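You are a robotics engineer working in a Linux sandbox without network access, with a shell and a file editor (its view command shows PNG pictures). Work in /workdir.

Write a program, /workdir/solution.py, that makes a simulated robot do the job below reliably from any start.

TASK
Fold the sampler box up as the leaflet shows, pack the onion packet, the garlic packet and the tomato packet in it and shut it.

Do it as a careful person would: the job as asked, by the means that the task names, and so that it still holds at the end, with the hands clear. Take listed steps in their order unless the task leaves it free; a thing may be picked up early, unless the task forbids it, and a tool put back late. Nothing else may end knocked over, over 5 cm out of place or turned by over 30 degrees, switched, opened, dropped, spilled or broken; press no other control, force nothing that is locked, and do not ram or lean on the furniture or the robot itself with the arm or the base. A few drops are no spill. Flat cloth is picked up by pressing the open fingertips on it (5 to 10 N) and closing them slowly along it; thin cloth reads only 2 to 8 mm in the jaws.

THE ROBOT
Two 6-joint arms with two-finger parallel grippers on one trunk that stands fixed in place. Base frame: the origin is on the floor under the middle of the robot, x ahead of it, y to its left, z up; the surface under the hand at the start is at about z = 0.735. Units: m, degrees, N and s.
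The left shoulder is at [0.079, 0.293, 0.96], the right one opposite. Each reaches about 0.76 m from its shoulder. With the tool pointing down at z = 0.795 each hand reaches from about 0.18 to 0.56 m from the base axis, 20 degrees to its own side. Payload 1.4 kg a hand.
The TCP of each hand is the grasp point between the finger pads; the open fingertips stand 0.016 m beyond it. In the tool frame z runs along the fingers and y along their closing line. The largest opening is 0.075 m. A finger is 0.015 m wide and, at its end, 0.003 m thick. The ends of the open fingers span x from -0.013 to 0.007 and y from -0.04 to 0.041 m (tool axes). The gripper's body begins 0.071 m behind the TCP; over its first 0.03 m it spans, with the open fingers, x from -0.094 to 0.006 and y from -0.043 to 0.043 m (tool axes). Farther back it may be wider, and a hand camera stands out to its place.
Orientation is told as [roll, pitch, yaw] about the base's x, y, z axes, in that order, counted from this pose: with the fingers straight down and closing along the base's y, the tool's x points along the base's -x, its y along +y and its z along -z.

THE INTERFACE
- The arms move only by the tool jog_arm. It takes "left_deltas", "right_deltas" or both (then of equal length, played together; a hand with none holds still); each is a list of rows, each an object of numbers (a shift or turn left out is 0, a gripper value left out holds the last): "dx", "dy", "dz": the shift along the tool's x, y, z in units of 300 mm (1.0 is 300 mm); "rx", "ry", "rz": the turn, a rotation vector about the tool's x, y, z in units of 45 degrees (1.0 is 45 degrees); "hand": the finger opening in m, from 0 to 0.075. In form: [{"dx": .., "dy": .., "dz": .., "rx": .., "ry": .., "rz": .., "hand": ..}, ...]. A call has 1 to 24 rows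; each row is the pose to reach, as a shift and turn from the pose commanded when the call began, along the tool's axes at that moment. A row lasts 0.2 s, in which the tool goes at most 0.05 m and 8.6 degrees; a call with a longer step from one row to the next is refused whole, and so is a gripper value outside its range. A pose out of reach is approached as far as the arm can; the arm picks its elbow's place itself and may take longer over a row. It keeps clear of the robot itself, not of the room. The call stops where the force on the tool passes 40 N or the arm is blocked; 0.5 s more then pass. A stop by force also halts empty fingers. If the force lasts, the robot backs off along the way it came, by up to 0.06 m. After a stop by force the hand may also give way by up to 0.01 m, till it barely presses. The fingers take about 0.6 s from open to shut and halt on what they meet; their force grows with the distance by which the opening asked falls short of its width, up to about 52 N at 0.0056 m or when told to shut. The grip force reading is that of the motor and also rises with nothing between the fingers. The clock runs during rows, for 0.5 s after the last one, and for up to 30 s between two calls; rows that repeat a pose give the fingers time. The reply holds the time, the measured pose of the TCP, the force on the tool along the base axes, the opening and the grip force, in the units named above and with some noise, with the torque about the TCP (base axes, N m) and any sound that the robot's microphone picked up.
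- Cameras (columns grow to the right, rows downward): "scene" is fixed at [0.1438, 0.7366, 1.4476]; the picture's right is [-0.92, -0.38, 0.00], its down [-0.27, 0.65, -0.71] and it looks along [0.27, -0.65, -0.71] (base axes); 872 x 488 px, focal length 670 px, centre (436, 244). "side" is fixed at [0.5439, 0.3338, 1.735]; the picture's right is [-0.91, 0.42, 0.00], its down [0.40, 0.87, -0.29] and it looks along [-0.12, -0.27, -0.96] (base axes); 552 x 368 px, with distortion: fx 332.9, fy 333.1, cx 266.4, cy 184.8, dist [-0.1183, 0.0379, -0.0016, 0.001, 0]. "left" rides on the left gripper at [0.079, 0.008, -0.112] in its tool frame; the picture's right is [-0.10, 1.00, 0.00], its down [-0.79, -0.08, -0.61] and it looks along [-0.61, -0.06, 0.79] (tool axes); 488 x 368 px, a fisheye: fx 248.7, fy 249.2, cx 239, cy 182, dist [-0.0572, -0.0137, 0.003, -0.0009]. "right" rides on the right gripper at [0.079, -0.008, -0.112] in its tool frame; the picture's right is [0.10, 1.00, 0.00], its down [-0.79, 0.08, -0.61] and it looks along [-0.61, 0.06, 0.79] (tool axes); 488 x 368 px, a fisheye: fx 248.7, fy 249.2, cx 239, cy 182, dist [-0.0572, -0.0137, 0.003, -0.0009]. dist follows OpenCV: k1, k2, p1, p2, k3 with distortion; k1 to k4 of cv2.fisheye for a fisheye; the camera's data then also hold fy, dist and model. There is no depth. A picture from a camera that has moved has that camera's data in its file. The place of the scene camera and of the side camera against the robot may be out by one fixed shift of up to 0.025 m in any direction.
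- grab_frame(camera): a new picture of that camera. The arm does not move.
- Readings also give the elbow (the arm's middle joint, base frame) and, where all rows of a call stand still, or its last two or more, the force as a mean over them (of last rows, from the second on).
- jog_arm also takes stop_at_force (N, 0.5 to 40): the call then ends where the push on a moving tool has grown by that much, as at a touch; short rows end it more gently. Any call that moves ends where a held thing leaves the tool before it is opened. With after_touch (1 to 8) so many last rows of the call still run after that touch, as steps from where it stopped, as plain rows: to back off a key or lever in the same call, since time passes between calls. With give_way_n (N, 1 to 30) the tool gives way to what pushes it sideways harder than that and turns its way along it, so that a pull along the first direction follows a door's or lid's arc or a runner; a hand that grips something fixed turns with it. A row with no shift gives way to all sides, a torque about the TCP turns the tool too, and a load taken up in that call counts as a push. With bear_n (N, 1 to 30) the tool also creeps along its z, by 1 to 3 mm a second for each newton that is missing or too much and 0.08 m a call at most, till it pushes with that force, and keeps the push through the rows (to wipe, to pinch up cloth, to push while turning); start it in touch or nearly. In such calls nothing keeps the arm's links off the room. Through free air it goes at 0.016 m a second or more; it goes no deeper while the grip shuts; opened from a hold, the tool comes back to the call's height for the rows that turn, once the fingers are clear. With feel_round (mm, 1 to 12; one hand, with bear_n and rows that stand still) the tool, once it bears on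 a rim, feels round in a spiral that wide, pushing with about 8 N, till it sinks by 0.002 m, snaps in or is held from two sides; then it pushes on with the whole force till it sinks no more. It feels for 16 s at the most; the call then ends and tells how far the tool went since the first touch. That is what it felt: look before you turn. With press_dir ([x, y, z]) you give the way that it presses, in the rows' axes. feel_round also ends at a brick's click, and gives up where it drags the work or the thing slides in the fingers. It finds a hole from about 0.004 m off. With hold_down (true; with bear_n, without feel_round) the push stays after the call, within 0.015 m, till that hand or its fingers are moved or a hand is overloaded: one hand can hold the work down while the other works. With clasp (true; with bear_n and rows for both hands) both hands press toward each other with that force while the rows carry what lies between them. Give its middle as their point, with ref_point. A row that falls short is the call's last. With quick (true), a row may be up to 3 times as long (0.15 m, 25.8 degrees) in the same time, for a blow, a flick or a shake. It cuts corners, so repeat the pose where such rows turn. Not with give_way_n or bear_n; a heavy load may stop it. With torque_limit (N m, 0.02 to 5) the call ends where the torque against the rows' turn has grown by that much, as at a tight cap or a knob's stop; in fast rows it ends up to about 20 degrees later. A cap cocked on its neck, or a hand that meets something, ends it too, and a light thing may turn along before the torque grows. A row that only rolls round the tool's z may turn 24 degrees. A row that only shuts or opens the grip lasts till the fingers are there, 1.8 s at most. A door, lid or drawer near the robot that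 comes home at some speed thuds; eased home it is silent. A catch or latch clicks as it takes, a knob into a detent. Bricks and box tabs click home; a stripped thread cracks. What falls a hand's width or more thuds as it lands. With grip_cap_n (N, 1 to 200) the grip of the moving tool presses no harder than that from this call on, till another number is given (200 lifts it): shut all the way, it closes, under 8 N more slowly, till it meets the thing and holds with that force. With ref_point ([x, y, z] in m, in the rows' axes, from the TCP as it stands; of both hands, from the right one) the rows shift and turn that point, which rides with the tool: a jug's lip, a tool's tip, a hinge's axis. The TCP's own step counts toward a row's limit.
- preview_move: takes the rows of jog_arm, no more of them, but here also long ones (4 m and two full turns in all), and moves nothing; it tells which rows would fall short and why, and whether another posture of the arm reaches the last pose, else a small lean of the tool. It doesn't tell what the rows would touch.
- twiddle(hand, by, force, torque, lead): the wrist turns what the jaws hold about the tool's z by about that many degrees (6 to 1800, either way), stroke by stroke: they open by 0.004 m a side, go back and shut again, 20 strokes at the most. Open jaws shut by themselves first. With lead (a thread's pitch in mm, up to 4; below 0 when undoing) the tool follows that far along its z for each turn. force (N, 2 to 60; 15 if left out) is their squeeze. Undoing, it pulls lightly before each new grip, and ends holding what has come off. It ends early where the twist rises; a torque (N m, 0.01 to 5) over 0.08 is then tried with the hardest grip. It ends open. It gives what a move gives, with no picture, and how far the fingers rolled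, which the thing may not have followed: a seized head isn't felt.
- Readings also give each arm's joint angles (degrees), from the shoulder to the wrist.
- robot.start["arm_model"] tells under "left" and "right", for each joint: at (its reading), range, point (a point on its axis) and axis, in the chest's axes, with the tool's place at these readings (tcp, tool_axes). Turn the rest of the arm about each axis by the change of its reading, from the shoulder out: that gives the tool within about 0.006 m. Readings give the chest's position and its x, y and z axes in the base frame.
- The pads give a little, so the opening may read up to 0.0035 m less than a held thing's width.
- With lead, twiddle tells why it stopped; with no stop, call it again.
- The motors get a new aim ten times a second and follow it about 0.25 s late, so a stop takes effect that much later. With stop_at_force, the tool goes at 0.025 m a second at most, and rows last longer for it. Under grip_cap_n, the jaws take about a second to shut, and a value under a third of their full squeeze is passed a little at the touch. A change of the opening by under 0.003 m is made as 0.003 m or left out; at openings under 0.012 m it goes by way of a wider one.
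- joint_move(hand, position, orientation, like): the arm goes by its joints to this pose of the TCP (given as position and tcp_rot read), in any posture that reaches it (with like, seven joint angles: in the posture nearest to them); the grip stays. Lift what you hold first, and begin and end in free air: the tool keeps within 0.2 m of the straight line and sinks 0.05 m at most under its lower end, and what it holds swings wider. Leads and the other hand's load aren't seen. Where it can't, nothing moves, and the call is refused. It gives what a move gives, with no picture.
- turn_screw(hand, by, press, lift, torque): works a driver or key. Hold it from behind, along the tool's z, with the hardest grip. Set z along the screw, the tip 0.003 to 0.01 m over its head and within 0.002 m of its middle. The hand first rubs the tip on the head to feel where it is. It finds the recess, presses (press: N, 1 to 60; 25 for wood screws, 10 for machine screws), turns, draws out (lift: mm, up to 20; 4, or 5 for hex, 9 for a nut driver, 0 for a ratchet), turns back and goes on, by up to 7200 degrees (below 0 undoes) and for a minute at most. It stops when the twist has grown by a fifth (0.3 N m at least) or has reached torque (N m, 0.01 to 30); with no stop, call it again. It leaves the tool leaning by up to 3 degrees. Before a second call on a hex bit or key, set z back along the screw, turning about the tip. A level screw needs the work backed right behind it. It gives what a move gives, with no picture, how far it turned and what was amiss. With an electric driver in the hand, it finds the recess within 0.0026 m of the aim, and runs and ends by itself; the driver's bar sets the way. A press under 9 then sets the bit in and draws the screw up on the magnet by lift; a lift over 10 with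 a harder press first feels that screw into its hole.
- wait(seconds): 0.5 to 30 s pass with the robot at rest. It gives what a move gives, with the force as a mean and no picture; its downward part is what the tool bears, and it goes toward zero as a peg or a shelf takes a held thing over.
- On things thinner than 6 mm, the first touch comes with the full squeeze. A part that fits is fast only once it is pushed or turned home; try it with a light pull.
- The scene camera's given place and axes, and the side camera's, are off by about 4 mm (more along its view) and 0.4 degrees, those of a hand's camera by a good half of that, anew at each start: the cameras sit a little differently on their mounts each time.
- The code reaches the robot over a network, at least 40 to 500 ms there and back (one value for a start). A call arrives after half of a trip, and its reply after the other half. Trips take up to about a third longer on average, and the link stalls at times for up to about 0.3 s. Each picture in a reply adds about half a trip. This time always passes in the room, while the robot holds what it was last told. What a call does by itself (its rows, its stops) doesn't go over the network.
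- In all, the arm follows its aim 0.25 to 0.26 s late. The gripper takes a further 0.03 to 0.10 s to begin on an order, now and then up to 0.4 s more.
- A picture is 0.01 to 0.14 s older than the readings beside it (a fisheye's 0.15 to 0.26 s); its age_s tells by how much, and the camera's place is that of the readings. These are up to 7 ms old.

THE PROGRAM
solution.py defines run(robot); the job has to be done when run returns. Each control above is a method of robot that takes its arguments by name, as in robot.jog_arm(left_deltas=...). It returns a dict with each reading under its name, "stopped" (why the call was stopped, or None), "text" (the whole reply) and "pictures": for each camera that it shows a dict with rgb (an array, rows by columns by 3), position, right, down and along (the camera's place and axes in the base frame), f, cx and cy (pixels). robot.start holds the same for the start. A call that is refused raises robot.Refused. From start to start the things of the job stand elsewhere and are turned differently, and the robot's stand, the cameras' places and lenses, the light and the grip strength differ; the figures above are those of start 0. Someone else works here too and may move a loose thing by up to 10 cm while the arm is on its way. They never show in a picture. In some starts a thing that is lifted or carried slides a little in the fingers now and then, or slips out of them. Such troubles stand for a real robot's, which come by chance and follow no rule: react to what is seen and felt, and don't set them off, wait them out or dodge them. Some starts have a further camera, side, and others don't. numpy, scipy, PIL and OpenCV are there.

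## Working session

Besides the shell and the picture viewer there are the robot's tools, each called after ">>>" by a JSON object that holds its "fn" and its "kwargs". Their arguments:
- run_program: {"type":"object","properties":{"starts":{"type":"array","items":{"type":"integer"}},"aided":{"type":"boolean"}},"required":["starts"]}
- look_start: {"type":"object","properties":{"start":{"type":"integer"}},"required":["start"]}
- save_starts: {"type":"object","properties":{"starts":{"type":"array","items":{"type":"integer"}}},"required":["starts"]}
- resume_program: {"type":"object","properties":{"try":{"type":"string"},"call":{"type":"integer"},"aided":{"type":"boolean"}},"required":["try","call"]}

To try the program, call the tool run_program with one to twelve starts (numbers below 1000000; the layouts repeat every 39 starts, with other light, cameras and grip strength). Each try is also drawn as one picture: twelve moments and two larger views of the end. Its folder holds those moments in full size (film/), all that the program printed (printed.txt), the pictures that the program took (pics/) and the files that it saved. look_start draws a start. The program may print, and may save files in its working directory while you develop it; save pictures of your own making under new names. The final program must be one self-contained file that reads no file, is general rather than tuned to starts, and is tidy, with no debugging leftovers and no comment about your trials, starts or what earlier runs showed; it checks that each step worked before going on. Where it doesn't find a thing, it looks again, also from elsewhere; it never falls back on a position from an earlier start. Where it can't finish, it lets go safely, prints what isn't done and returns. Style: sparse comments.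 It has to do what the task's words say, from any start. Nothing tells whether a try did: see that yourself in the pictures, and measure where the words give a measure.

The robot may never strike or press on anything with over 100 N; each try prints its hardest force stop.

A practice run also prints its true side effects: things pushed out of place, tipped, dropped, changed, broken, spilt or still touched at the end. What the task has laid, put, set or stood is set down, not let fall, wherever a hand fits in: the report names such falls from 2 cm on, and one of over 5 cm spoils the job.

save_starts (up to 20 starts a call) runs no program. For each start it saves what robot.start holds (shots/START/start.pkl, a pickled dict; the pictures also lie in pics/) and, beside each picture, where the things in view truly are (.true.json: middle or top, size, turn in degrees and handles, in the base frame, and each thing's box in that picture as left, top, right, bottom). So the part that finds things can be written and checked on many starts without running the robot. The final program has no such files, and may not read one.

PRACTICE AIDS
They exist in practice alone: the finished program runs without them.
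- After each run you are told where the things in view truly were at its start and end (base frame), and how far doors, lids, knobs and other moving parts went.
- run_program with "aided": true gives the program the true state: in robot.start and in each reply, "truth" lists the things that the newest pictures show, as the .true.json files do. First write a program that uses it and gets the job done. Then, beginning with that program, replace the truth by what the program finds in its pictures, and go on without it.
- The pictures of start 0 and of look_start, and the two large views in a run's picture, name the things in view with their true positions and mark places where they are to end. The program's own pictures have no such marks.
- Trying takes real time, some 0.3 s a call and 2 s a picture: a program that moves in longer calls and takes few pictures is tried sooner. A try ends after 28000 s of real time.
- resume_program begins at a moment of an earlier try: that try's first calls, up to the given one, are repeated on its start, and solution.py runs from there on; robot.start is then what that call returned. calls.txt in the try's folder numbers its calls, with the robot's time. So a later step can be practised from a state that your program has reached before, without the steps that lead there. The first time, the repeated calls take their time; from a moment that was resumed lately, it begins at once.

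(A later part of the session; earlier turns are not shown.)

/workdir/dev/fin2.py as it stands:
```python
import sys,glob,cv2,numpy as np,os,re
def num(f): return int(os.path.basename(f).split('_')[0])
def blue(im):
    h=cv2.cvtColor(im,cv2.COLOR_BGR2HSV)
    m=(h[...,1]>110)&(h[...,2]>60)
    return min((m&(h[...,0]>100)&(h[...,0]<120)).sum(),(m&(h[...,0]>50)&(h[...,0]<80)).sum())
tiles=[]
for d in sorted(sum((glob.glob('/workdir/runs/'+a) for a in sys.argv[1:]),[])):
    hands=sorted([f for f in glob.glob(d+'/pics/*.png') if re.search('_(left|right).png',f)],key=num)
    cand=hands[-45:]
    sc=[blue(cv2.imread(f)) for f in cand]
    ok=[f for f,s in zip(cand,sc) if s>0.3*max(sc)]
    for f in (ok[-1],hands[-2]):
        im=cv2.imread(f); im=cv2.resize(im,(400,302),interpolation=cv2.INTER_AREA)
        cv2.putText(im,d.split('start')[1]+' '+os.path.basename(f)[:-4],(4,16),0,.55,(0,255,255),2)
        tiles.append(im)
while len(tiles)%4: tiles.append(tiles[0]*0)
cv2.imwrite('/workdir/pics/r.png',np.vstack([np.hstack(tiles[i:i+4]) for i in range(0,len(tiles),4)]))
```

View /workdir/pics/r.png

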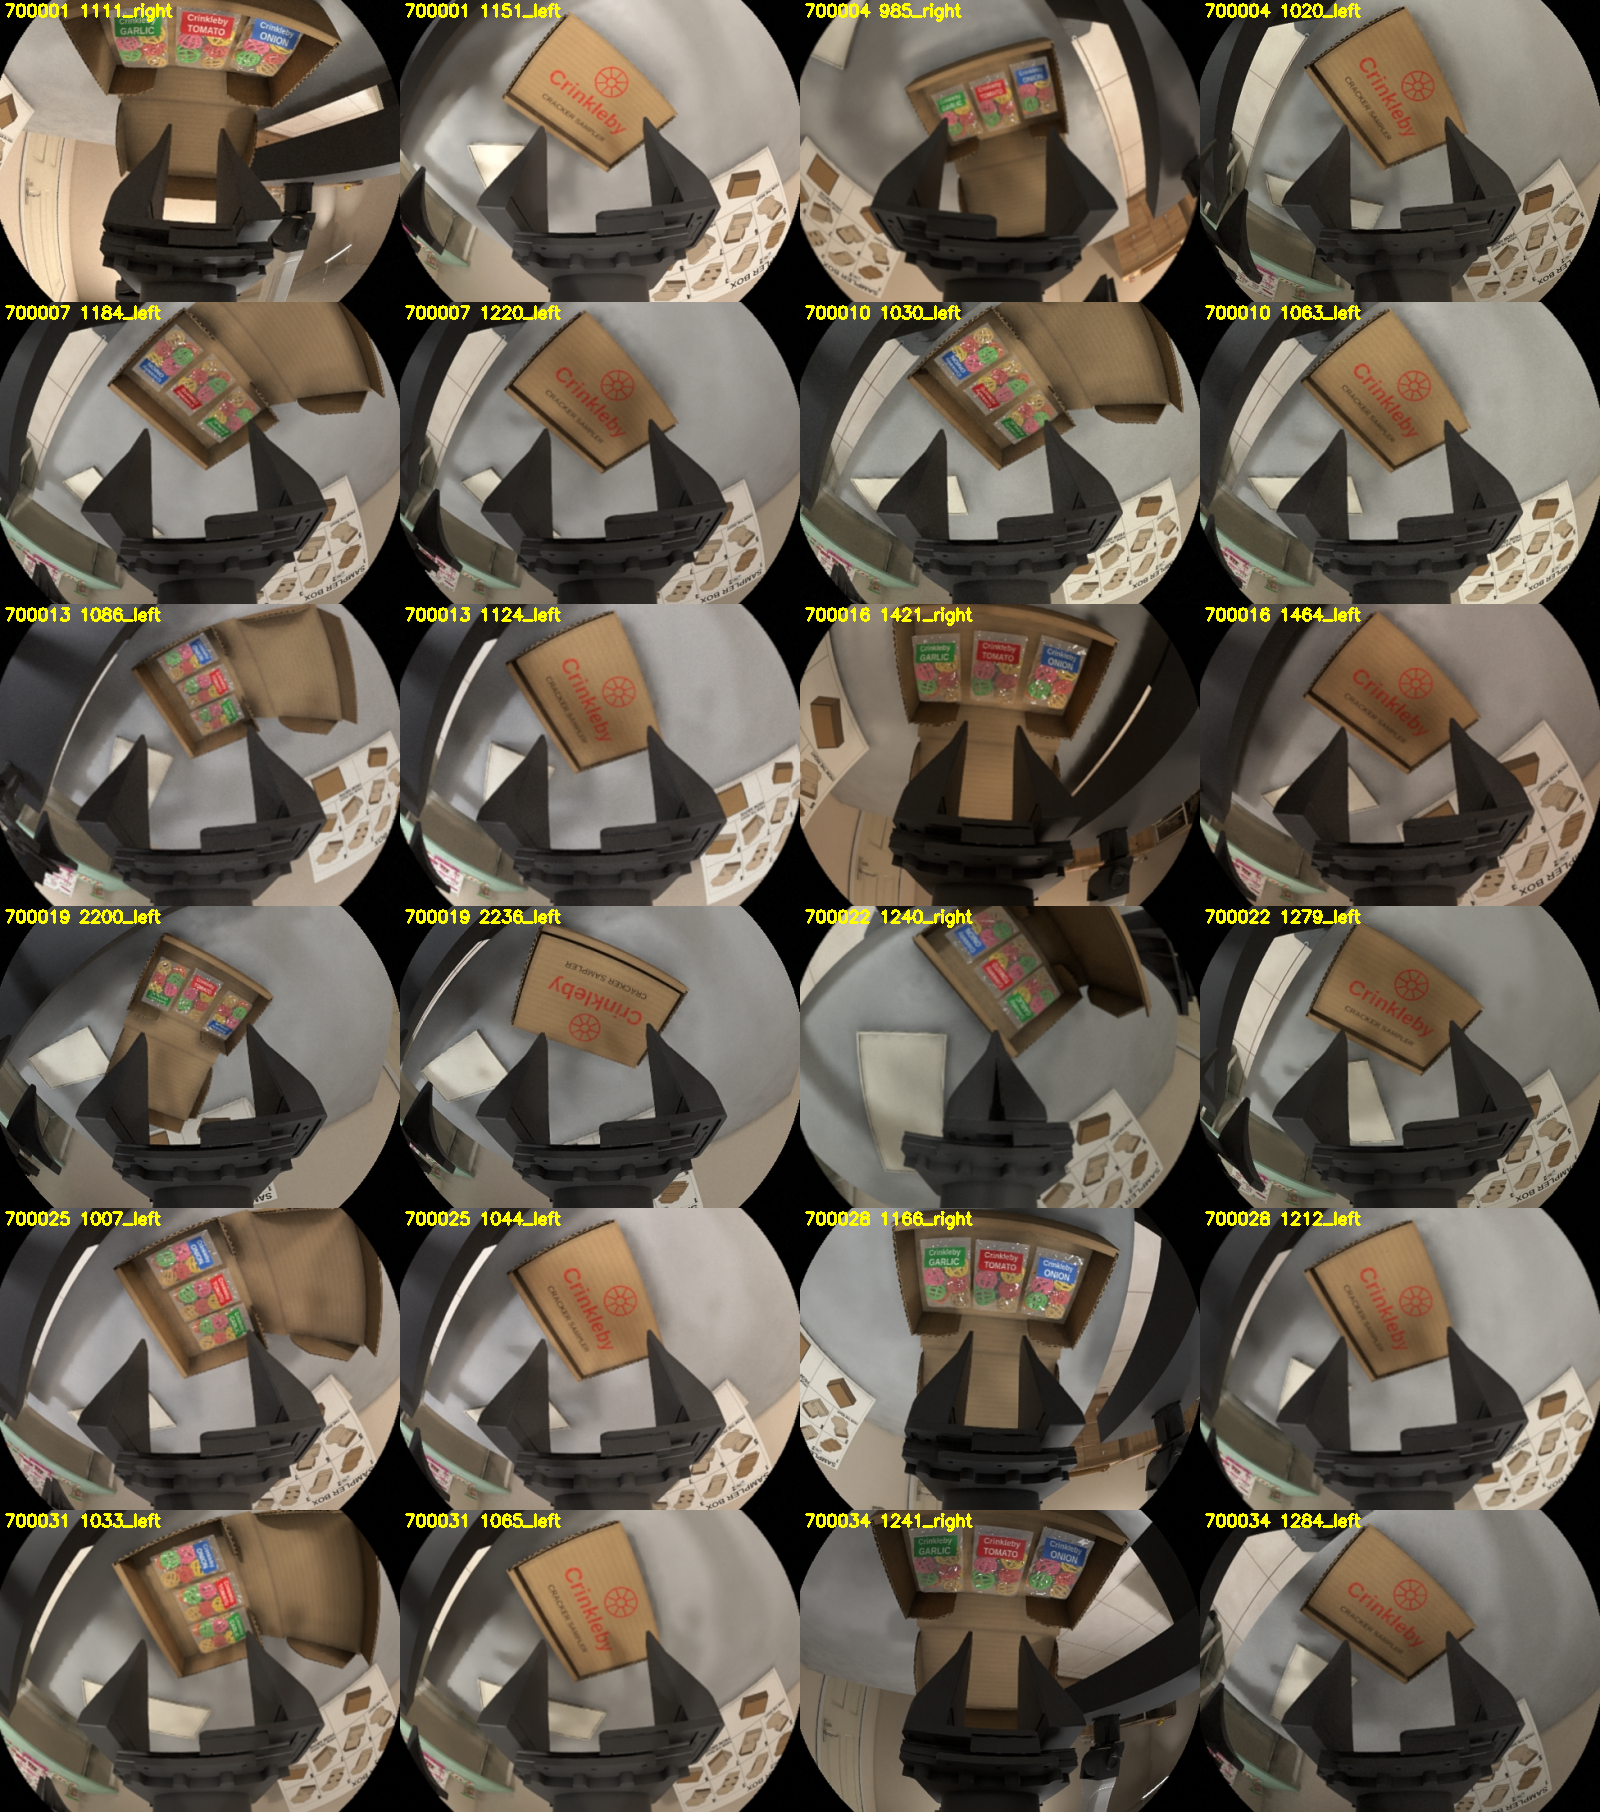

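>>> {"fn": "run_program", "kwargs": {"starts": [800004,800005,800033,800008,800015], "aided": false}}

```text
start 800004: the program ran to its end; ended at 1601 s after 1038 calls; force stops 0; side effects: none; picture: runs/130_start800004/film.png
truly, at the start (base frame, m): sampler box middle [0.355, -0.016, 0.736], turned -74.0 degrees; onion packet middle [0.373, -0.427, 0.751], turned 70.0 degrees; sampler box inside top [0.357, -0.015, 0.738], turned -74.0 degrees; garlic packet middle [0.399, -0.342, 0.751], turned 73.0 degrees; tomato packet middle [0.424, -0.258, 0.751], turned 76.0 degrees; sampler box front wall middle [0.266, -0.041, 0.736], turned to -0.0 degrees (shut 90.0, open 0.0); sampler box wall top middle [0.24, -0.048, 0.736], turned to -0.0 degrees (shut 90.0, open 0.0); sampler box inner wall middle [0.215, -0.055, 0.736], turned to -0.0 degrees (shut 90.0, open 0.0); packet tray middle [0.399, -0.342, 0.74], turned -17.0 degrees; sampler box left front ear middle [0.231, 0.074, 0.736], turned to -0.0 degrees (shut 90.0, open 0.0); sampler box left side middle [0.323, 0.1, 0.736], turned to 0.0 degrees (shut 90.0, open 0.0); sampler box right front ear middle [0.297, -0.157, 0.736], turned to -0.0 degrees (shut 90.0, open 0.0); sampler box right side middle [0.388, -0.131, 0.736], turned to 0.0 degrees (shut 90.0, open 0.0); sampler box back wall middle [0.445, 0.01, 0.736], turned to -0.0 degrees (shut 90.0, open 0.0); sampler box left back ear middle [0.411, 0.125, 0.736], turned to 0.0 degrees (shut 90.0, open 0.0); sampler box right back ear middle [0.477, -0.106, 0.736], turned to 0.0 degrees (shut 90.0, open 0.0)
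truly, at the end (base frame, m): sampler box middle [0.344, -0.034, 0.736], turned -27.0 degrees; sampler box inside top [0.345, -0.032, 0.738], turned -27.0 degrees; packet tray middle [0.399, -0.342, 0.74], turned -17.0 degrees; sampler box wall top middle [0.314, -0.092, 0.784], turned to 89.3 degrees (shut 90.0, open 0.0); sampler box front wall middle [0.312, -0.095, 0.76], turned to 89.4 degrees (shut 90.0, open 0.0); sampler box inner wall middle [0.315, -0.089, 0.76], turned to 89.9 degrees (shut 90.0, open 0.0); sampler box right side middle [0.43, -0.078, 0.76], turned to 89.7 degrees (shut 90.0, open 0.0); sampler box lid middle [0.347, -0.027, 0.78], turned to 95.4 degrees (shut 90.0, open 0.0); sampler box back wall middle [0.376, 0.029, 0.76], turned to 87.5 degrees (shut 90.0, open 0.0); sampler box left side middle [0.258, 0.011, 0.76], turned to 89.7 degrees (shut 90.0, open 0.0)
truly, parts that move: sampler box front wall turns from 90 (shut) to 0 (open) degrees: -0 at the start, -1.3 to 93.8 on the way, 89.4 at the end; sampler box wall top turns from 90 (shut) to 0 (open) degrees: -0 at the start, -0.5 to 111.3 on the way, 89.3 at the end; sampler box inner wall turns from 90 (shut) to 0 (open) degrees: -0 at the start, -7.3 to 109.3 on the way, 89.9 at the end; sampler box left front ear turns from 90 (shut) to 0 (open) degrees: -0 at the start, -9.5 to 123.4 on the way, 89.6 at the end; sampler box left side turns from 90 (shut) to 0 (open) degrees: 0 at the start, 0 to 140.8 on the way, 89.7 at the end; sampler box right front ear turns from 90 (shut) to 0 (open) degrees: -0 at the start, -6.7 to 125.1 on the way, 89.6 at the end; sampler box right side turns from 90 (shut) to 0 (open) degrees: 0 at the start, 0 to 139.4 on the way, 89.7 at the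 end; sampler box back wall turns from 90 (shut) to 0 (open) degrees: -0 at the start, -4.8 to 90.6 on the way, 87.5 at the end
The box is folded, packed and shut.

start 800005: the program ran to its end; ended at 1892 s after 1237 calls; force stops 0; side effects: none; picture: runs/130_start800005/film.png
truly, at the start (base frame, m): sampler box middle [0.445, 0.328, 0.736], turned 16.0 degrees; onion packet middle [0.542, -0.14, 0.751], turned 64.0 degrees; sampler box inside top [0.444, 0.329, 0.738], turned 16.0 degrees; garlic packet middle [0.577, -0.06, 0.751], turned 67.0 degrees; tomato packet middle [0.611, 0.021, 0.751], turned 70.0 degrees; sampler box left side middle [0.329, 0.294, 0.736], turned to 0.0 degrees (shut 90.0, open 0.0); sampler box left front ear middle [0.356, 0.203, 0.736], turned to -0.0 degrees (shut 90.0, open 0.0); sampler box front wall middle [0.471, 0.239, 0.736], turned to -0.0 degrees (shut 90.0, open 0.0); sampler box wall top middle [0.478, 0.213, 0.736], turned to -0.0 degrees (shut 90.0, open 0.0); sampler box left back ear middle [0.303, 0.382, 0.736], turned to 0.0 degrees (shut 90.0, open 0.0); sampler box inner wall middle [0.486, 0.188, 0.736], turned to -0.0 degrees (shut 90.0, open 0.0); sampler box back wall middle [0.418, 0.417, 0.736], turned to -0.0 degrees (shut 90.0, open 0.0); sampler box left lid wing middle [0.288, 0.473, 0.736], turned to 0.0 degrees (shut 90.0, open 0.0); sampler box right side middle [0.56, 0.362, 0.736], turned to 0.0 degrees (shut 90.0, open 0.0); sampler box right front ear middle [0.587, 0.271, 0.736], turned to -0.0 degrees (shut 90.0, open 0.0); sampler box lid middle [0.394, 0.501, 0.736], turned to -0.0 degrees (shut 90.0, open 0.0)
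truly, at the end (base frame, m): sampler box middle [0.407, 0.176, 0.736], turned 1.0 degrees; sampler box inside top [0.407, 0.178, 0.738], turned 1.0 degrees; sampler box back wall middle [0.406, 0.246, 0.76], turned to 87.5 degrees (shut 90.0, open 0.0); sampler box left lid wing middle [0.317, 0.18, 0.763], turned to 95.2 degrees (shut 90.0, open 0.0); sampler box left side middle [0.31, 0.175, 0.76], turned to 89.7 degrees (shut 90.0, open 0.0); sampler box lid middle [0.407, 0.183, 0.78], turned to 95.2 degrees (shut 90.0, open 0.0); sampler box wall top middle [0.408, 0.11, 0.783], turned to 90.7 degrees (shut 90.0, open 0.0); sampler box lid flap middle [0.408, 0.118, 0.758], turned to 84.5 degrees (shut 90.0, open 0.0); sampler box inner wall middle [0.408, 0.114, 0.76], turned to 88.5 degrees (shut 90.0, open 0.0); sampler box front wall middle [0.408, 0.107, 0.76], turned to 89.4 degrees (shut 90.0, open 0.0); sampler box right side middle [0.504, 0.177, 0.76], turned to 89.7 degrees (shut 90.0, open 0.0)
truly, parts that move: sampler box left side turns from 90 (shut) to 0 (open) degrees: 0 at the start, 0 to 147 on the way, 89.7 at the end; sampler box left front ear turns from 90 (shut) to 0 (open) degrees: -0 at the start, -24 to 124.4 on the way, 89.6 at the end; sampler box front wall turns from 90 (shut) to 0 (open) degrees: -0 at the start, -0.3 to 91.5 on the way, 89.4 at the end; sampler box wall top turns from 90 (shut) to 0 (open) degrees: -0 at the start, -0.4 to 107.1 on the way, 90.7 at the end; sampler box left back ear turns from 90 (shut) to 0 (open) degrees: 0 at the start, -24.3 to 153.4 on the way, 89.4 at the end; sampler box inner wall turns from 90 (shut) to 0 (open) degrees: -0 at the start, -7.6 to 107.4 on the way, 88.5 at the end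; sampler box back wall turns from 90 (shut) to 0 (open) degrees: -0 at the start, -0.6 to 90.6 on the way, 87.5 at the end; sampler box left lid wing turns from 90 (shut) to 0 (open) degrees: 0 at the start, 0 to 163.2 on the way, 95.2 at the end
The box is folded, packed and shut.

start 800033: the program ran to its end; ended at 1871 s after 1329 calls; force stops 1, the hardest at 40 N; side effects: none; picture: runs/130_start800033/film.png
truly, at the start (base frame, m): sampler box middle [0.332, 0.078, 0.736], turned -137.0 degrees; onion packet middle [0.453, -0.453, 0.751], turned 104.0 degrees; sampler box inside top [0.333, 0.077, 0.738], turned -137.0 degrees; garlic packet middle [0.428, -0.368, 0.751], turned 107.0 degrees; tomato packet middle [0.403, -0.284, 0.751], turned 110.0 degrees; sampler box right side middle [0.244, -0.004, 0.736], turned to 0.0 degrees (shut 90.0, open 0.0); sampler box right back ear middle [0.306, -0.071, 0.736], turned to 0.0 degrees (shut 90.0, open 0.0); sampler box right front ear middle [0.18, 0.066, 0.736], turned to -0.0 degrees (shut 90.0, open 0.0); sampler box back wall middle [0.395, 0.01, 0.736], turned to -0.0 degrees (shut 90.0, open 0.0); sampler box front wall middle [0.269, 0.146, 0.736], turned to -0.0 degrees (shut 90.0, open 0.0); sampler box right lid wing middle [0.376, -0.131, 0.736], turned to 0.0 degrees (shut 90.0, open 0.0); sampler box wall top middle [0.251, 0.166, 0.736], turned to -0.0 degrees (shut 90.0, open 0.0); sampler box lid middle [0.454, -0.055, 0.736], turned to -0.0 degrees (shut 90.0, open 0.0); sampler box inner wall middle [0.233, 0.185, 0.736], turned to 0.0 degrees (shut 90.0, open 0.0); sampler box left side middle [0.421, 0.159, 0.736], turned to 0.0 degrees (shut 90.0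, open 0.0); packet tray middle [0.428, -0.368, 0.74], turned 17.0 degrees
truly, at the end (base frame, m): sampler box middle [0.266, 0.212, 0.736], turned -162.0 degrees; sampler box inside top [0.267, 0.21, 0.738], turned -162.0 degrees; sampler box wall top middle [0.246, 0.275, 0.784], turned to 89.4 degrees (shut 90.0, open 0.0); sampler box front wall middle [0.245, 0.278, 0.76], turned to 89.4 degrees (shut 90.0, open 0.0); sampler box inner wall middle [0.247, 0.271, 0.76], turned to 89.7 degrees (shut 90.0, open 0.0); sampler box lid flap middle [0.248, 0.267, 0.758], turned to 84.2 degrees (shut 90.0, open 0.0); sampler box lid middle [0.268, 0.205, 0.78], turned to 95.4 degrees (shut 90.0, open 0.0); sampler box left side middle [0.358, 0.242, 0.76], turned to 89.7 degrees (shut 90.0, open 0.0); packet tray middle [0.428, -0.368, 0.74], turned 17.0 degrees; sampler box back wall middle [0.288, 0.145, 0.76], turned to 87.5 degrees (shut 90.0, open 0.0); sampler box right lid wing middle [0.18, 0.178, 0.762], turned to 87.8 degrees (shut 90.0, open 0.0); sampler box right side middle [0.174, 0.182, 0.76], turned to 89.7 degrees (shut 90.0, open 0.0); sampler box right back ear middle [0.22, 0.128, 0.76], turned to 89.5 degrees (shut 90.0, open 0.0)
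truly, parts that move: sampler box right side turns from 90 (shut) to 0 (open) degrees: 0 at the start, 0 to 139.1 on the way, 89.7 at the end; sampler box right back ear turns from 90 (shut) to 0 (open) degrees: 0 at the start, -6.7 to 159.9 on the way, 89.5 at the end; sampler box right front ear turns from 90 (shut) to 0 (open) degrees: -0 at the start, -6.6 to 123.2 on the way, 89.6 at the end; sampler box back wall turns from 90 (shut) to 0 (open) degrees: -0 at the start, -1.4 to 90.9 on the way, 87.5 at the end; sampler box front wall turns from 90 (shut) to 0 (open) degrees: -0 at the start, -7 to 93.8 on the way, 89.4 at the end; sampler box right lid wing turns from 90 (shut) to 0 (open) degrees: 0 at the start, 0 to 152.9 on the way, 87.8 at the end; sampler box wall top turns from 90 (shut) to 0 (open) degrees: -0 at the start, -0.4 to 109.7 on the way, 89.4 at the end; sampler box lid turns from 90 (shut) to 0 (open) degrees: -0 at the start, -1.1 to 95.4 on the way, 95.4 at the end
The box is folded, packed and shut.

start 800008: the program ran to its end; ended at 2496 s after 1684 calls; force stops 1, the hardest at 40 N; side effects: none; picture: runs/130_start800008/film.png
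truly, at the start (base frame, m): sampler box middle [0.348, 0.194, 0.736], turned -11.0 degrees; onion packet middle [0.515, -0.013, 0.751], turned -111.0 degrees; sampler box inside top [0.348, 0.195, 0.738], turned -11.0 degrees; garlic packet middle [0.488, -0.097, 0.751], turned -108.0 degrees; tomato packet middle [0.461, -0.18, 0.751], turned -105.0 degrees; sampler box front wall middle [0.33, 0.102, 0.736], turned to -0.0 degrees (shut 90.0, open 0.0); sampler box wall top middle [0.325, 0.076, 0.736], turned to -0.0 degrees (shut 90.0, open 0.0); sampler box right side middle [0.466, 0.171, 0.736], turned to 0.0 degrees (shut 90.0, open 0.0); sampler box back wall middle [0.365, 0.285, 0.736], turned to -0.0 degrees (shut 90.0, open 0.0); sampler box inner wall middle [0.32, 0.05, 0.736], turned to 0.0 degrees (shut 90.0, open 0.0); sampler box right front ear middle [0.447, 0.077, 0.736], turned to -0.0 degrees (shut 90.0, open 0.0); sampler box left side middle [0.23, 0.217, 0.736], turned to 0.0 degrees (shut 90.0, open 0.0); sampler box right back ear middle [0.483, 0.261, 0.736], turned to 0.0 degrees (shut 90.0, open 0.0); sampler box left front ear middle [0.212, 0.123, 0.736], turned to -0.0 degrees (shut 90.0, open 0.0); sampler box left back ear middle [0.247, 0.307, 0.736], turned to 0.0 degrees (shut 90.0, open 0.0); packet tray middle [0.488, -0.097, 0.74], turned 162.0 degrees
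truly, at the end (base frame, m): sampler box inside top [0.341, 0.123, 0.738], turned 18.0 degrees; sampler box back wall middle [0.32, 0.189, 0.76], turned to 87.5 degrees (shut 90.0, open 0.0); sampler box lid middle [0.339, 0.128, 0.781], turned to 95.1 degrees (shut 90.0, open 0.0); sampler box right lid wing middle [0.427, 0.155, 0.763], turned to 90.9 degrees (shut 90.0, open 0.0); sampler box right side middle [0.433, 0.152, 0.76], turned to 89.7 degrees (shut 90.0, open 0.0); sampler box left lid wing middle [0.253, 0.099, 0.763], turned to 94.4 degrees (shut 90.0, open 0.0); sampler box left side middle [0.249, 0.092, 0.76], turned to 89.7 degrees (shut 90.0, open 0.0); sampler box wall top middle [0.362, 0.059, 0.784], turned to 88.0 degrees (shut 90.0, open 0.0); sampler box lid flap middle [0.359, 0.067, 0.758], turned to 84.5 degrees (shut 90.0, open 0.0); sampler box inner wall middle [0.36, 0.063, 0.761], turned to 91.1 degrees (shut 90.0, open 0.0); sampler box front wall middle [0.363, 0.056, 0.76], turned to 89.4 degrees (shut 90.0, open 0.0); packet tray middle [0.488, -0.097, 0.74], turned 162.0 degrees
truly, parts that move: sampler box front wall turns from 90 (shut) to 0 (open) degrees: -0 at the start, -4.1 to 93 on the way, 89.4 at the end; sampler box wall top turns from 90 (shut) to 0 (open) degrees: -0 at the start, -0.2 to 118 on the way, 88 at the end; sampler box right side turns from 90 (shut) to 0 (open) degrees: 0 at the start, 0 to 136 on the way, 89.7 at the end; sampler box back wall turns from 90 (shut) to 0 (open) degrees: -0 at the start, -3.2 to 90.6 on the way, 87.5 at the end; sampler box inner wall turns from 90 (shut) to 0 (open) degrees: 0 at the start, -7.3 to 121 on the way, 91.1 at the end; sampler box right front ear turns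 from 90 (shut) to 0 (open) degrees: -0 at the start, -2 to 125.2 on the way, 89.6 at the end; sampler box left side turns from 90 (shut) to 0 (open) degrees: 0 at the start, 0 to 143.9 on the way, 89.7 at the end; sampler box right back ear turns from 90 (shut) to 0 (open) degrees: 0 at the start, -2.1 to 166.4 on the way, 89.6 at the end
The box is folded, packed and shut.

start 800015: the program ran to its end; ended at 3112 s after 2258 calls; force stops 0; side effects: none; picture: runs/130_start800015/film.png
truly, at the start (base frame, m): sampler box middle [0.352, 0.176, 0.736], turned -35.0 degrees; onion packet middle [0.312, -0.074, 0.751], turned -98.0 degrees; sampler box inside top [0.353, 0.177, 0.738], turned -35.0 degrees; garlic packet middle [0.304, -0.162, 0.751], turned -95.0 degrees; tomato packet middle [0.297, -0.249, 0.751], turned -92.0 degrees; packet tray middle [0.304, -0.162, 0.74], turned 175.0 degrees; sampler box front wall middle [0.298, 0.1, 0.736], turned to -0.0 degrees (shut 90.0, open 0.0); sampler box right side middle [0.45, 0.107, 0.736], turned to 0.0 degrees (shut 90.0, open 0.0); sampler box back wall middle [0.405, 0.252, 0.736], turned to -0.0 degrees (shut 90.0, open 0.0); sampler box wall top middle [0.283, 0.078, 0.736], turned to -0.0 degrees (shut 90.0, open 0.0); sampler box right front ear middle [0.395, 0.029, 0.736], turned to -0.0 degrees (shut 90.0, open 0.0); sampler box inner wall middle [0.267, 0.057, 0.736], turned to 0.0 degrees (shut 90.0, open 0.0); sampler box right back ear middle [0.503, 0.182, 0.736], turned to 0.0 degrees (shut 90.0, open 0.0); sampler box left side middle [0.254, 0.245, 0.736], turned to 0.0 degrees (shut 90.0, open 0.0); sampler box left front ear middle [0.199, 0.168,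 0.736], turned to -0.0 degrees (shut 90.0, open 0.0); sampler box left back ear middle [0.307, 0.32, 0.736], turned to 0.0 degrees (shut 90.0, open 0.0)
truly, at the end (base frame, m): sampler box middle [0.313, 0.248, 0.736], turned -166.0 degrees; sampler box inside top [0.314, 0.246, 0.738], turned -166.0 degrees; sampler box wall top middle [0.297, 0.312, 0.784], turned to 89.2 degrees (shut 90.0, open 0.0); sampler box lid middle [0.315, 0.241, 0.78], turned to 95.3 degrees (shut 90.0, open 0.0); sampler box front wall middle [0.296, 0.315, 0.76], turned to 89.4 degrees (shut 90.0, open 0.0); sampler box inner wall middle [0.298, 0.308, 0.761], turned to 89.9 degrees (shut 90.0, open 0.0); sampler box lid flap middle [0.299, 0.304, 0.758], turned to 84.3 degrees (shut 90.0, open 0.0); sampler box left side middle [0.407, 0.272, 0.76], turned to 89.8 degrees (shut 90.0, open 0.0); sampler box right lid wing middle [0.226, 0.221, 0.763], turned to 93.9 degrees (shut 90.0, open 0.0); sampler box right side middle [0.22, 0.224, 0.76], turned to 89.8 degrees (shut 90.0, open 0.0); sampler box back wall middle [0.331, 0.18, 0.76], turned to 87.5 degrees (shut 90.0, open 0.0); sampler box right back ear middle [0.262, 0.167, 0.76], turned to 89.4 degrees (shut 90.0, open 0.0); packet tray middle [0.308, -0.174, 0.74], turned 172.0 degrees
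truly, parts that move: sampler box front wall turns from 90 (shut) to 0 (open) degrees: -0 at the start, -1.8 to 94.1 on the way, 89.4 at the end; sampler box right side turns from 90 (shut) to 0 (open) degrees: 0 at the start, 0 to 144 on the way, 89.8 at the end; sampler box back wall turns from 90 (shut) to 0 (open) degrees: -0 at the start, -1.7 to 90.6 on the way, 87.5 at the end; sampler box wall top turns from 90 (shut) to 0 (open) degrees: -0 at the start, -0.4 to 98.3 on the way, 89.2 at the end; sampler box right front ear turns from 90 (shut) to 0 (open) degrees: -0 at the start, -16.8 to 124.6 on the way, 89.6 at the end; sampler box inner wall turns from 90 (shut) to 0 (open) degrees: 0 at the start, -17.8 to 108.3 on the way, 89.9 at the end; sampler box right back ear turns from 90 (shut) to 0 (open) degrees: 0 at the start, -17.1 to 153 on the way, 89.4 at the end; sampler box left side turns from 90 (shut) to 0 (open) degrees: 0 at the start, 0 to 136.1 on the way, 89.8 at the end
The box is folded, packed and shut.
```

```bash
cd /workdir/dev; python3 fin2.py '130_*'; cmp ../solution.py ../final_129.py && echo same; cmp ../solution.py ../runs/130_start800004/solution.py && echo same_as_run; grep -nE "open\(|pickle|truth|import " ../solution.py
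```

```text
same
same_as_run
2:import contextlib
3:import copy
4:import heapq
5:import itertools
6:from functools import lru_cache
8:import numpy as np
9:import cv2
10:from scipy.ndimage import map_coordinates
11:from scipy.spatial.transform import Rotation as Rot
```

View /workdir/pics/r.png

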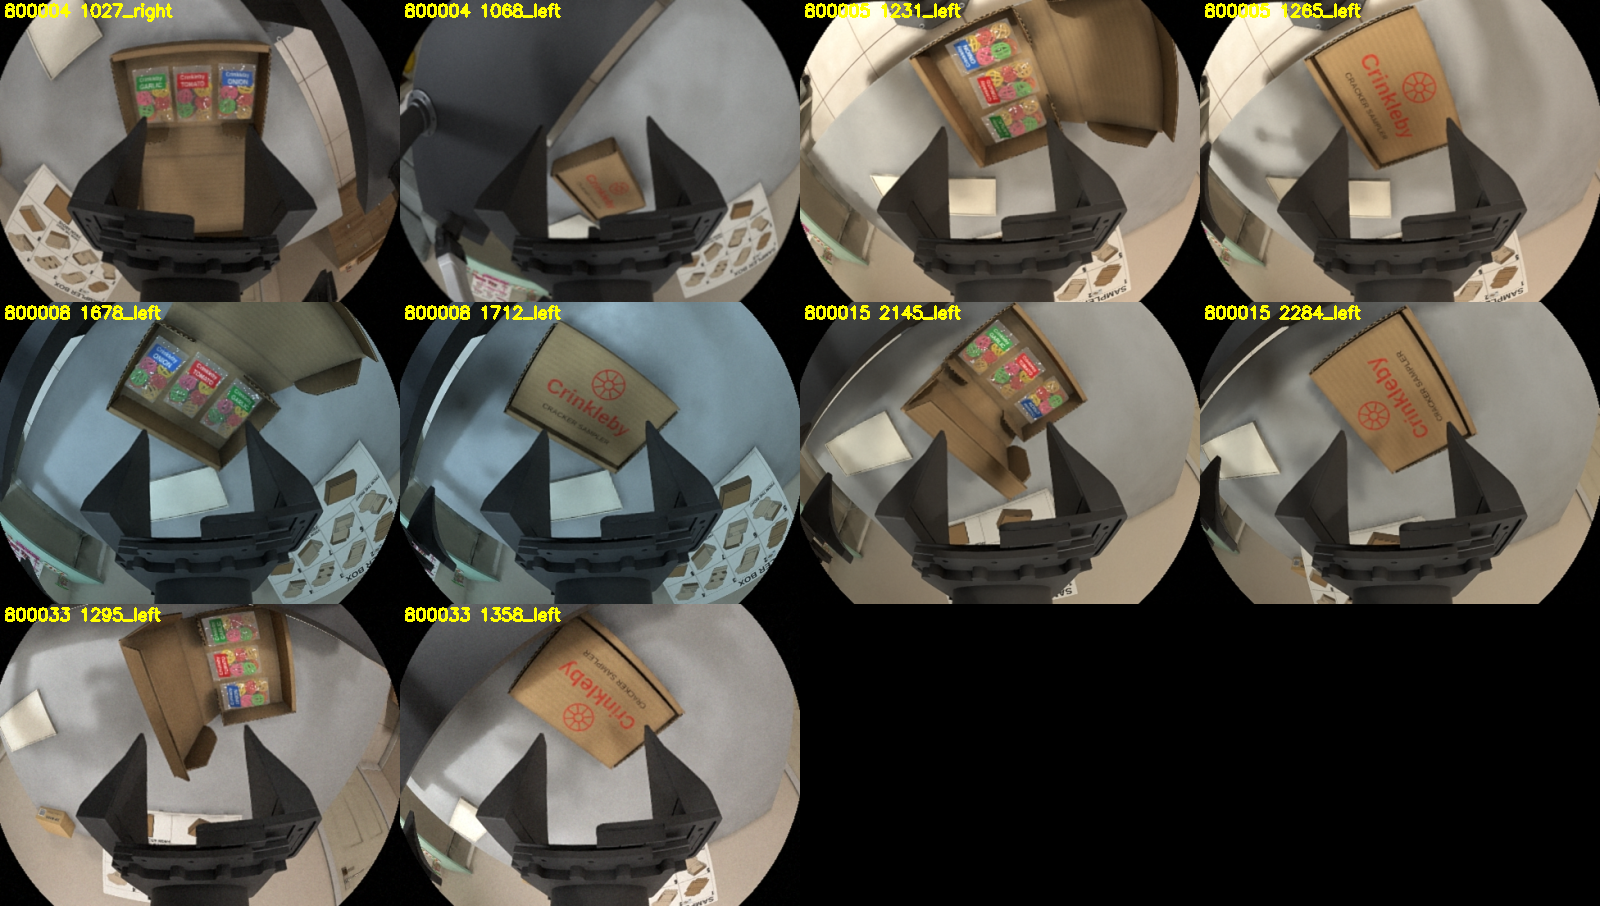

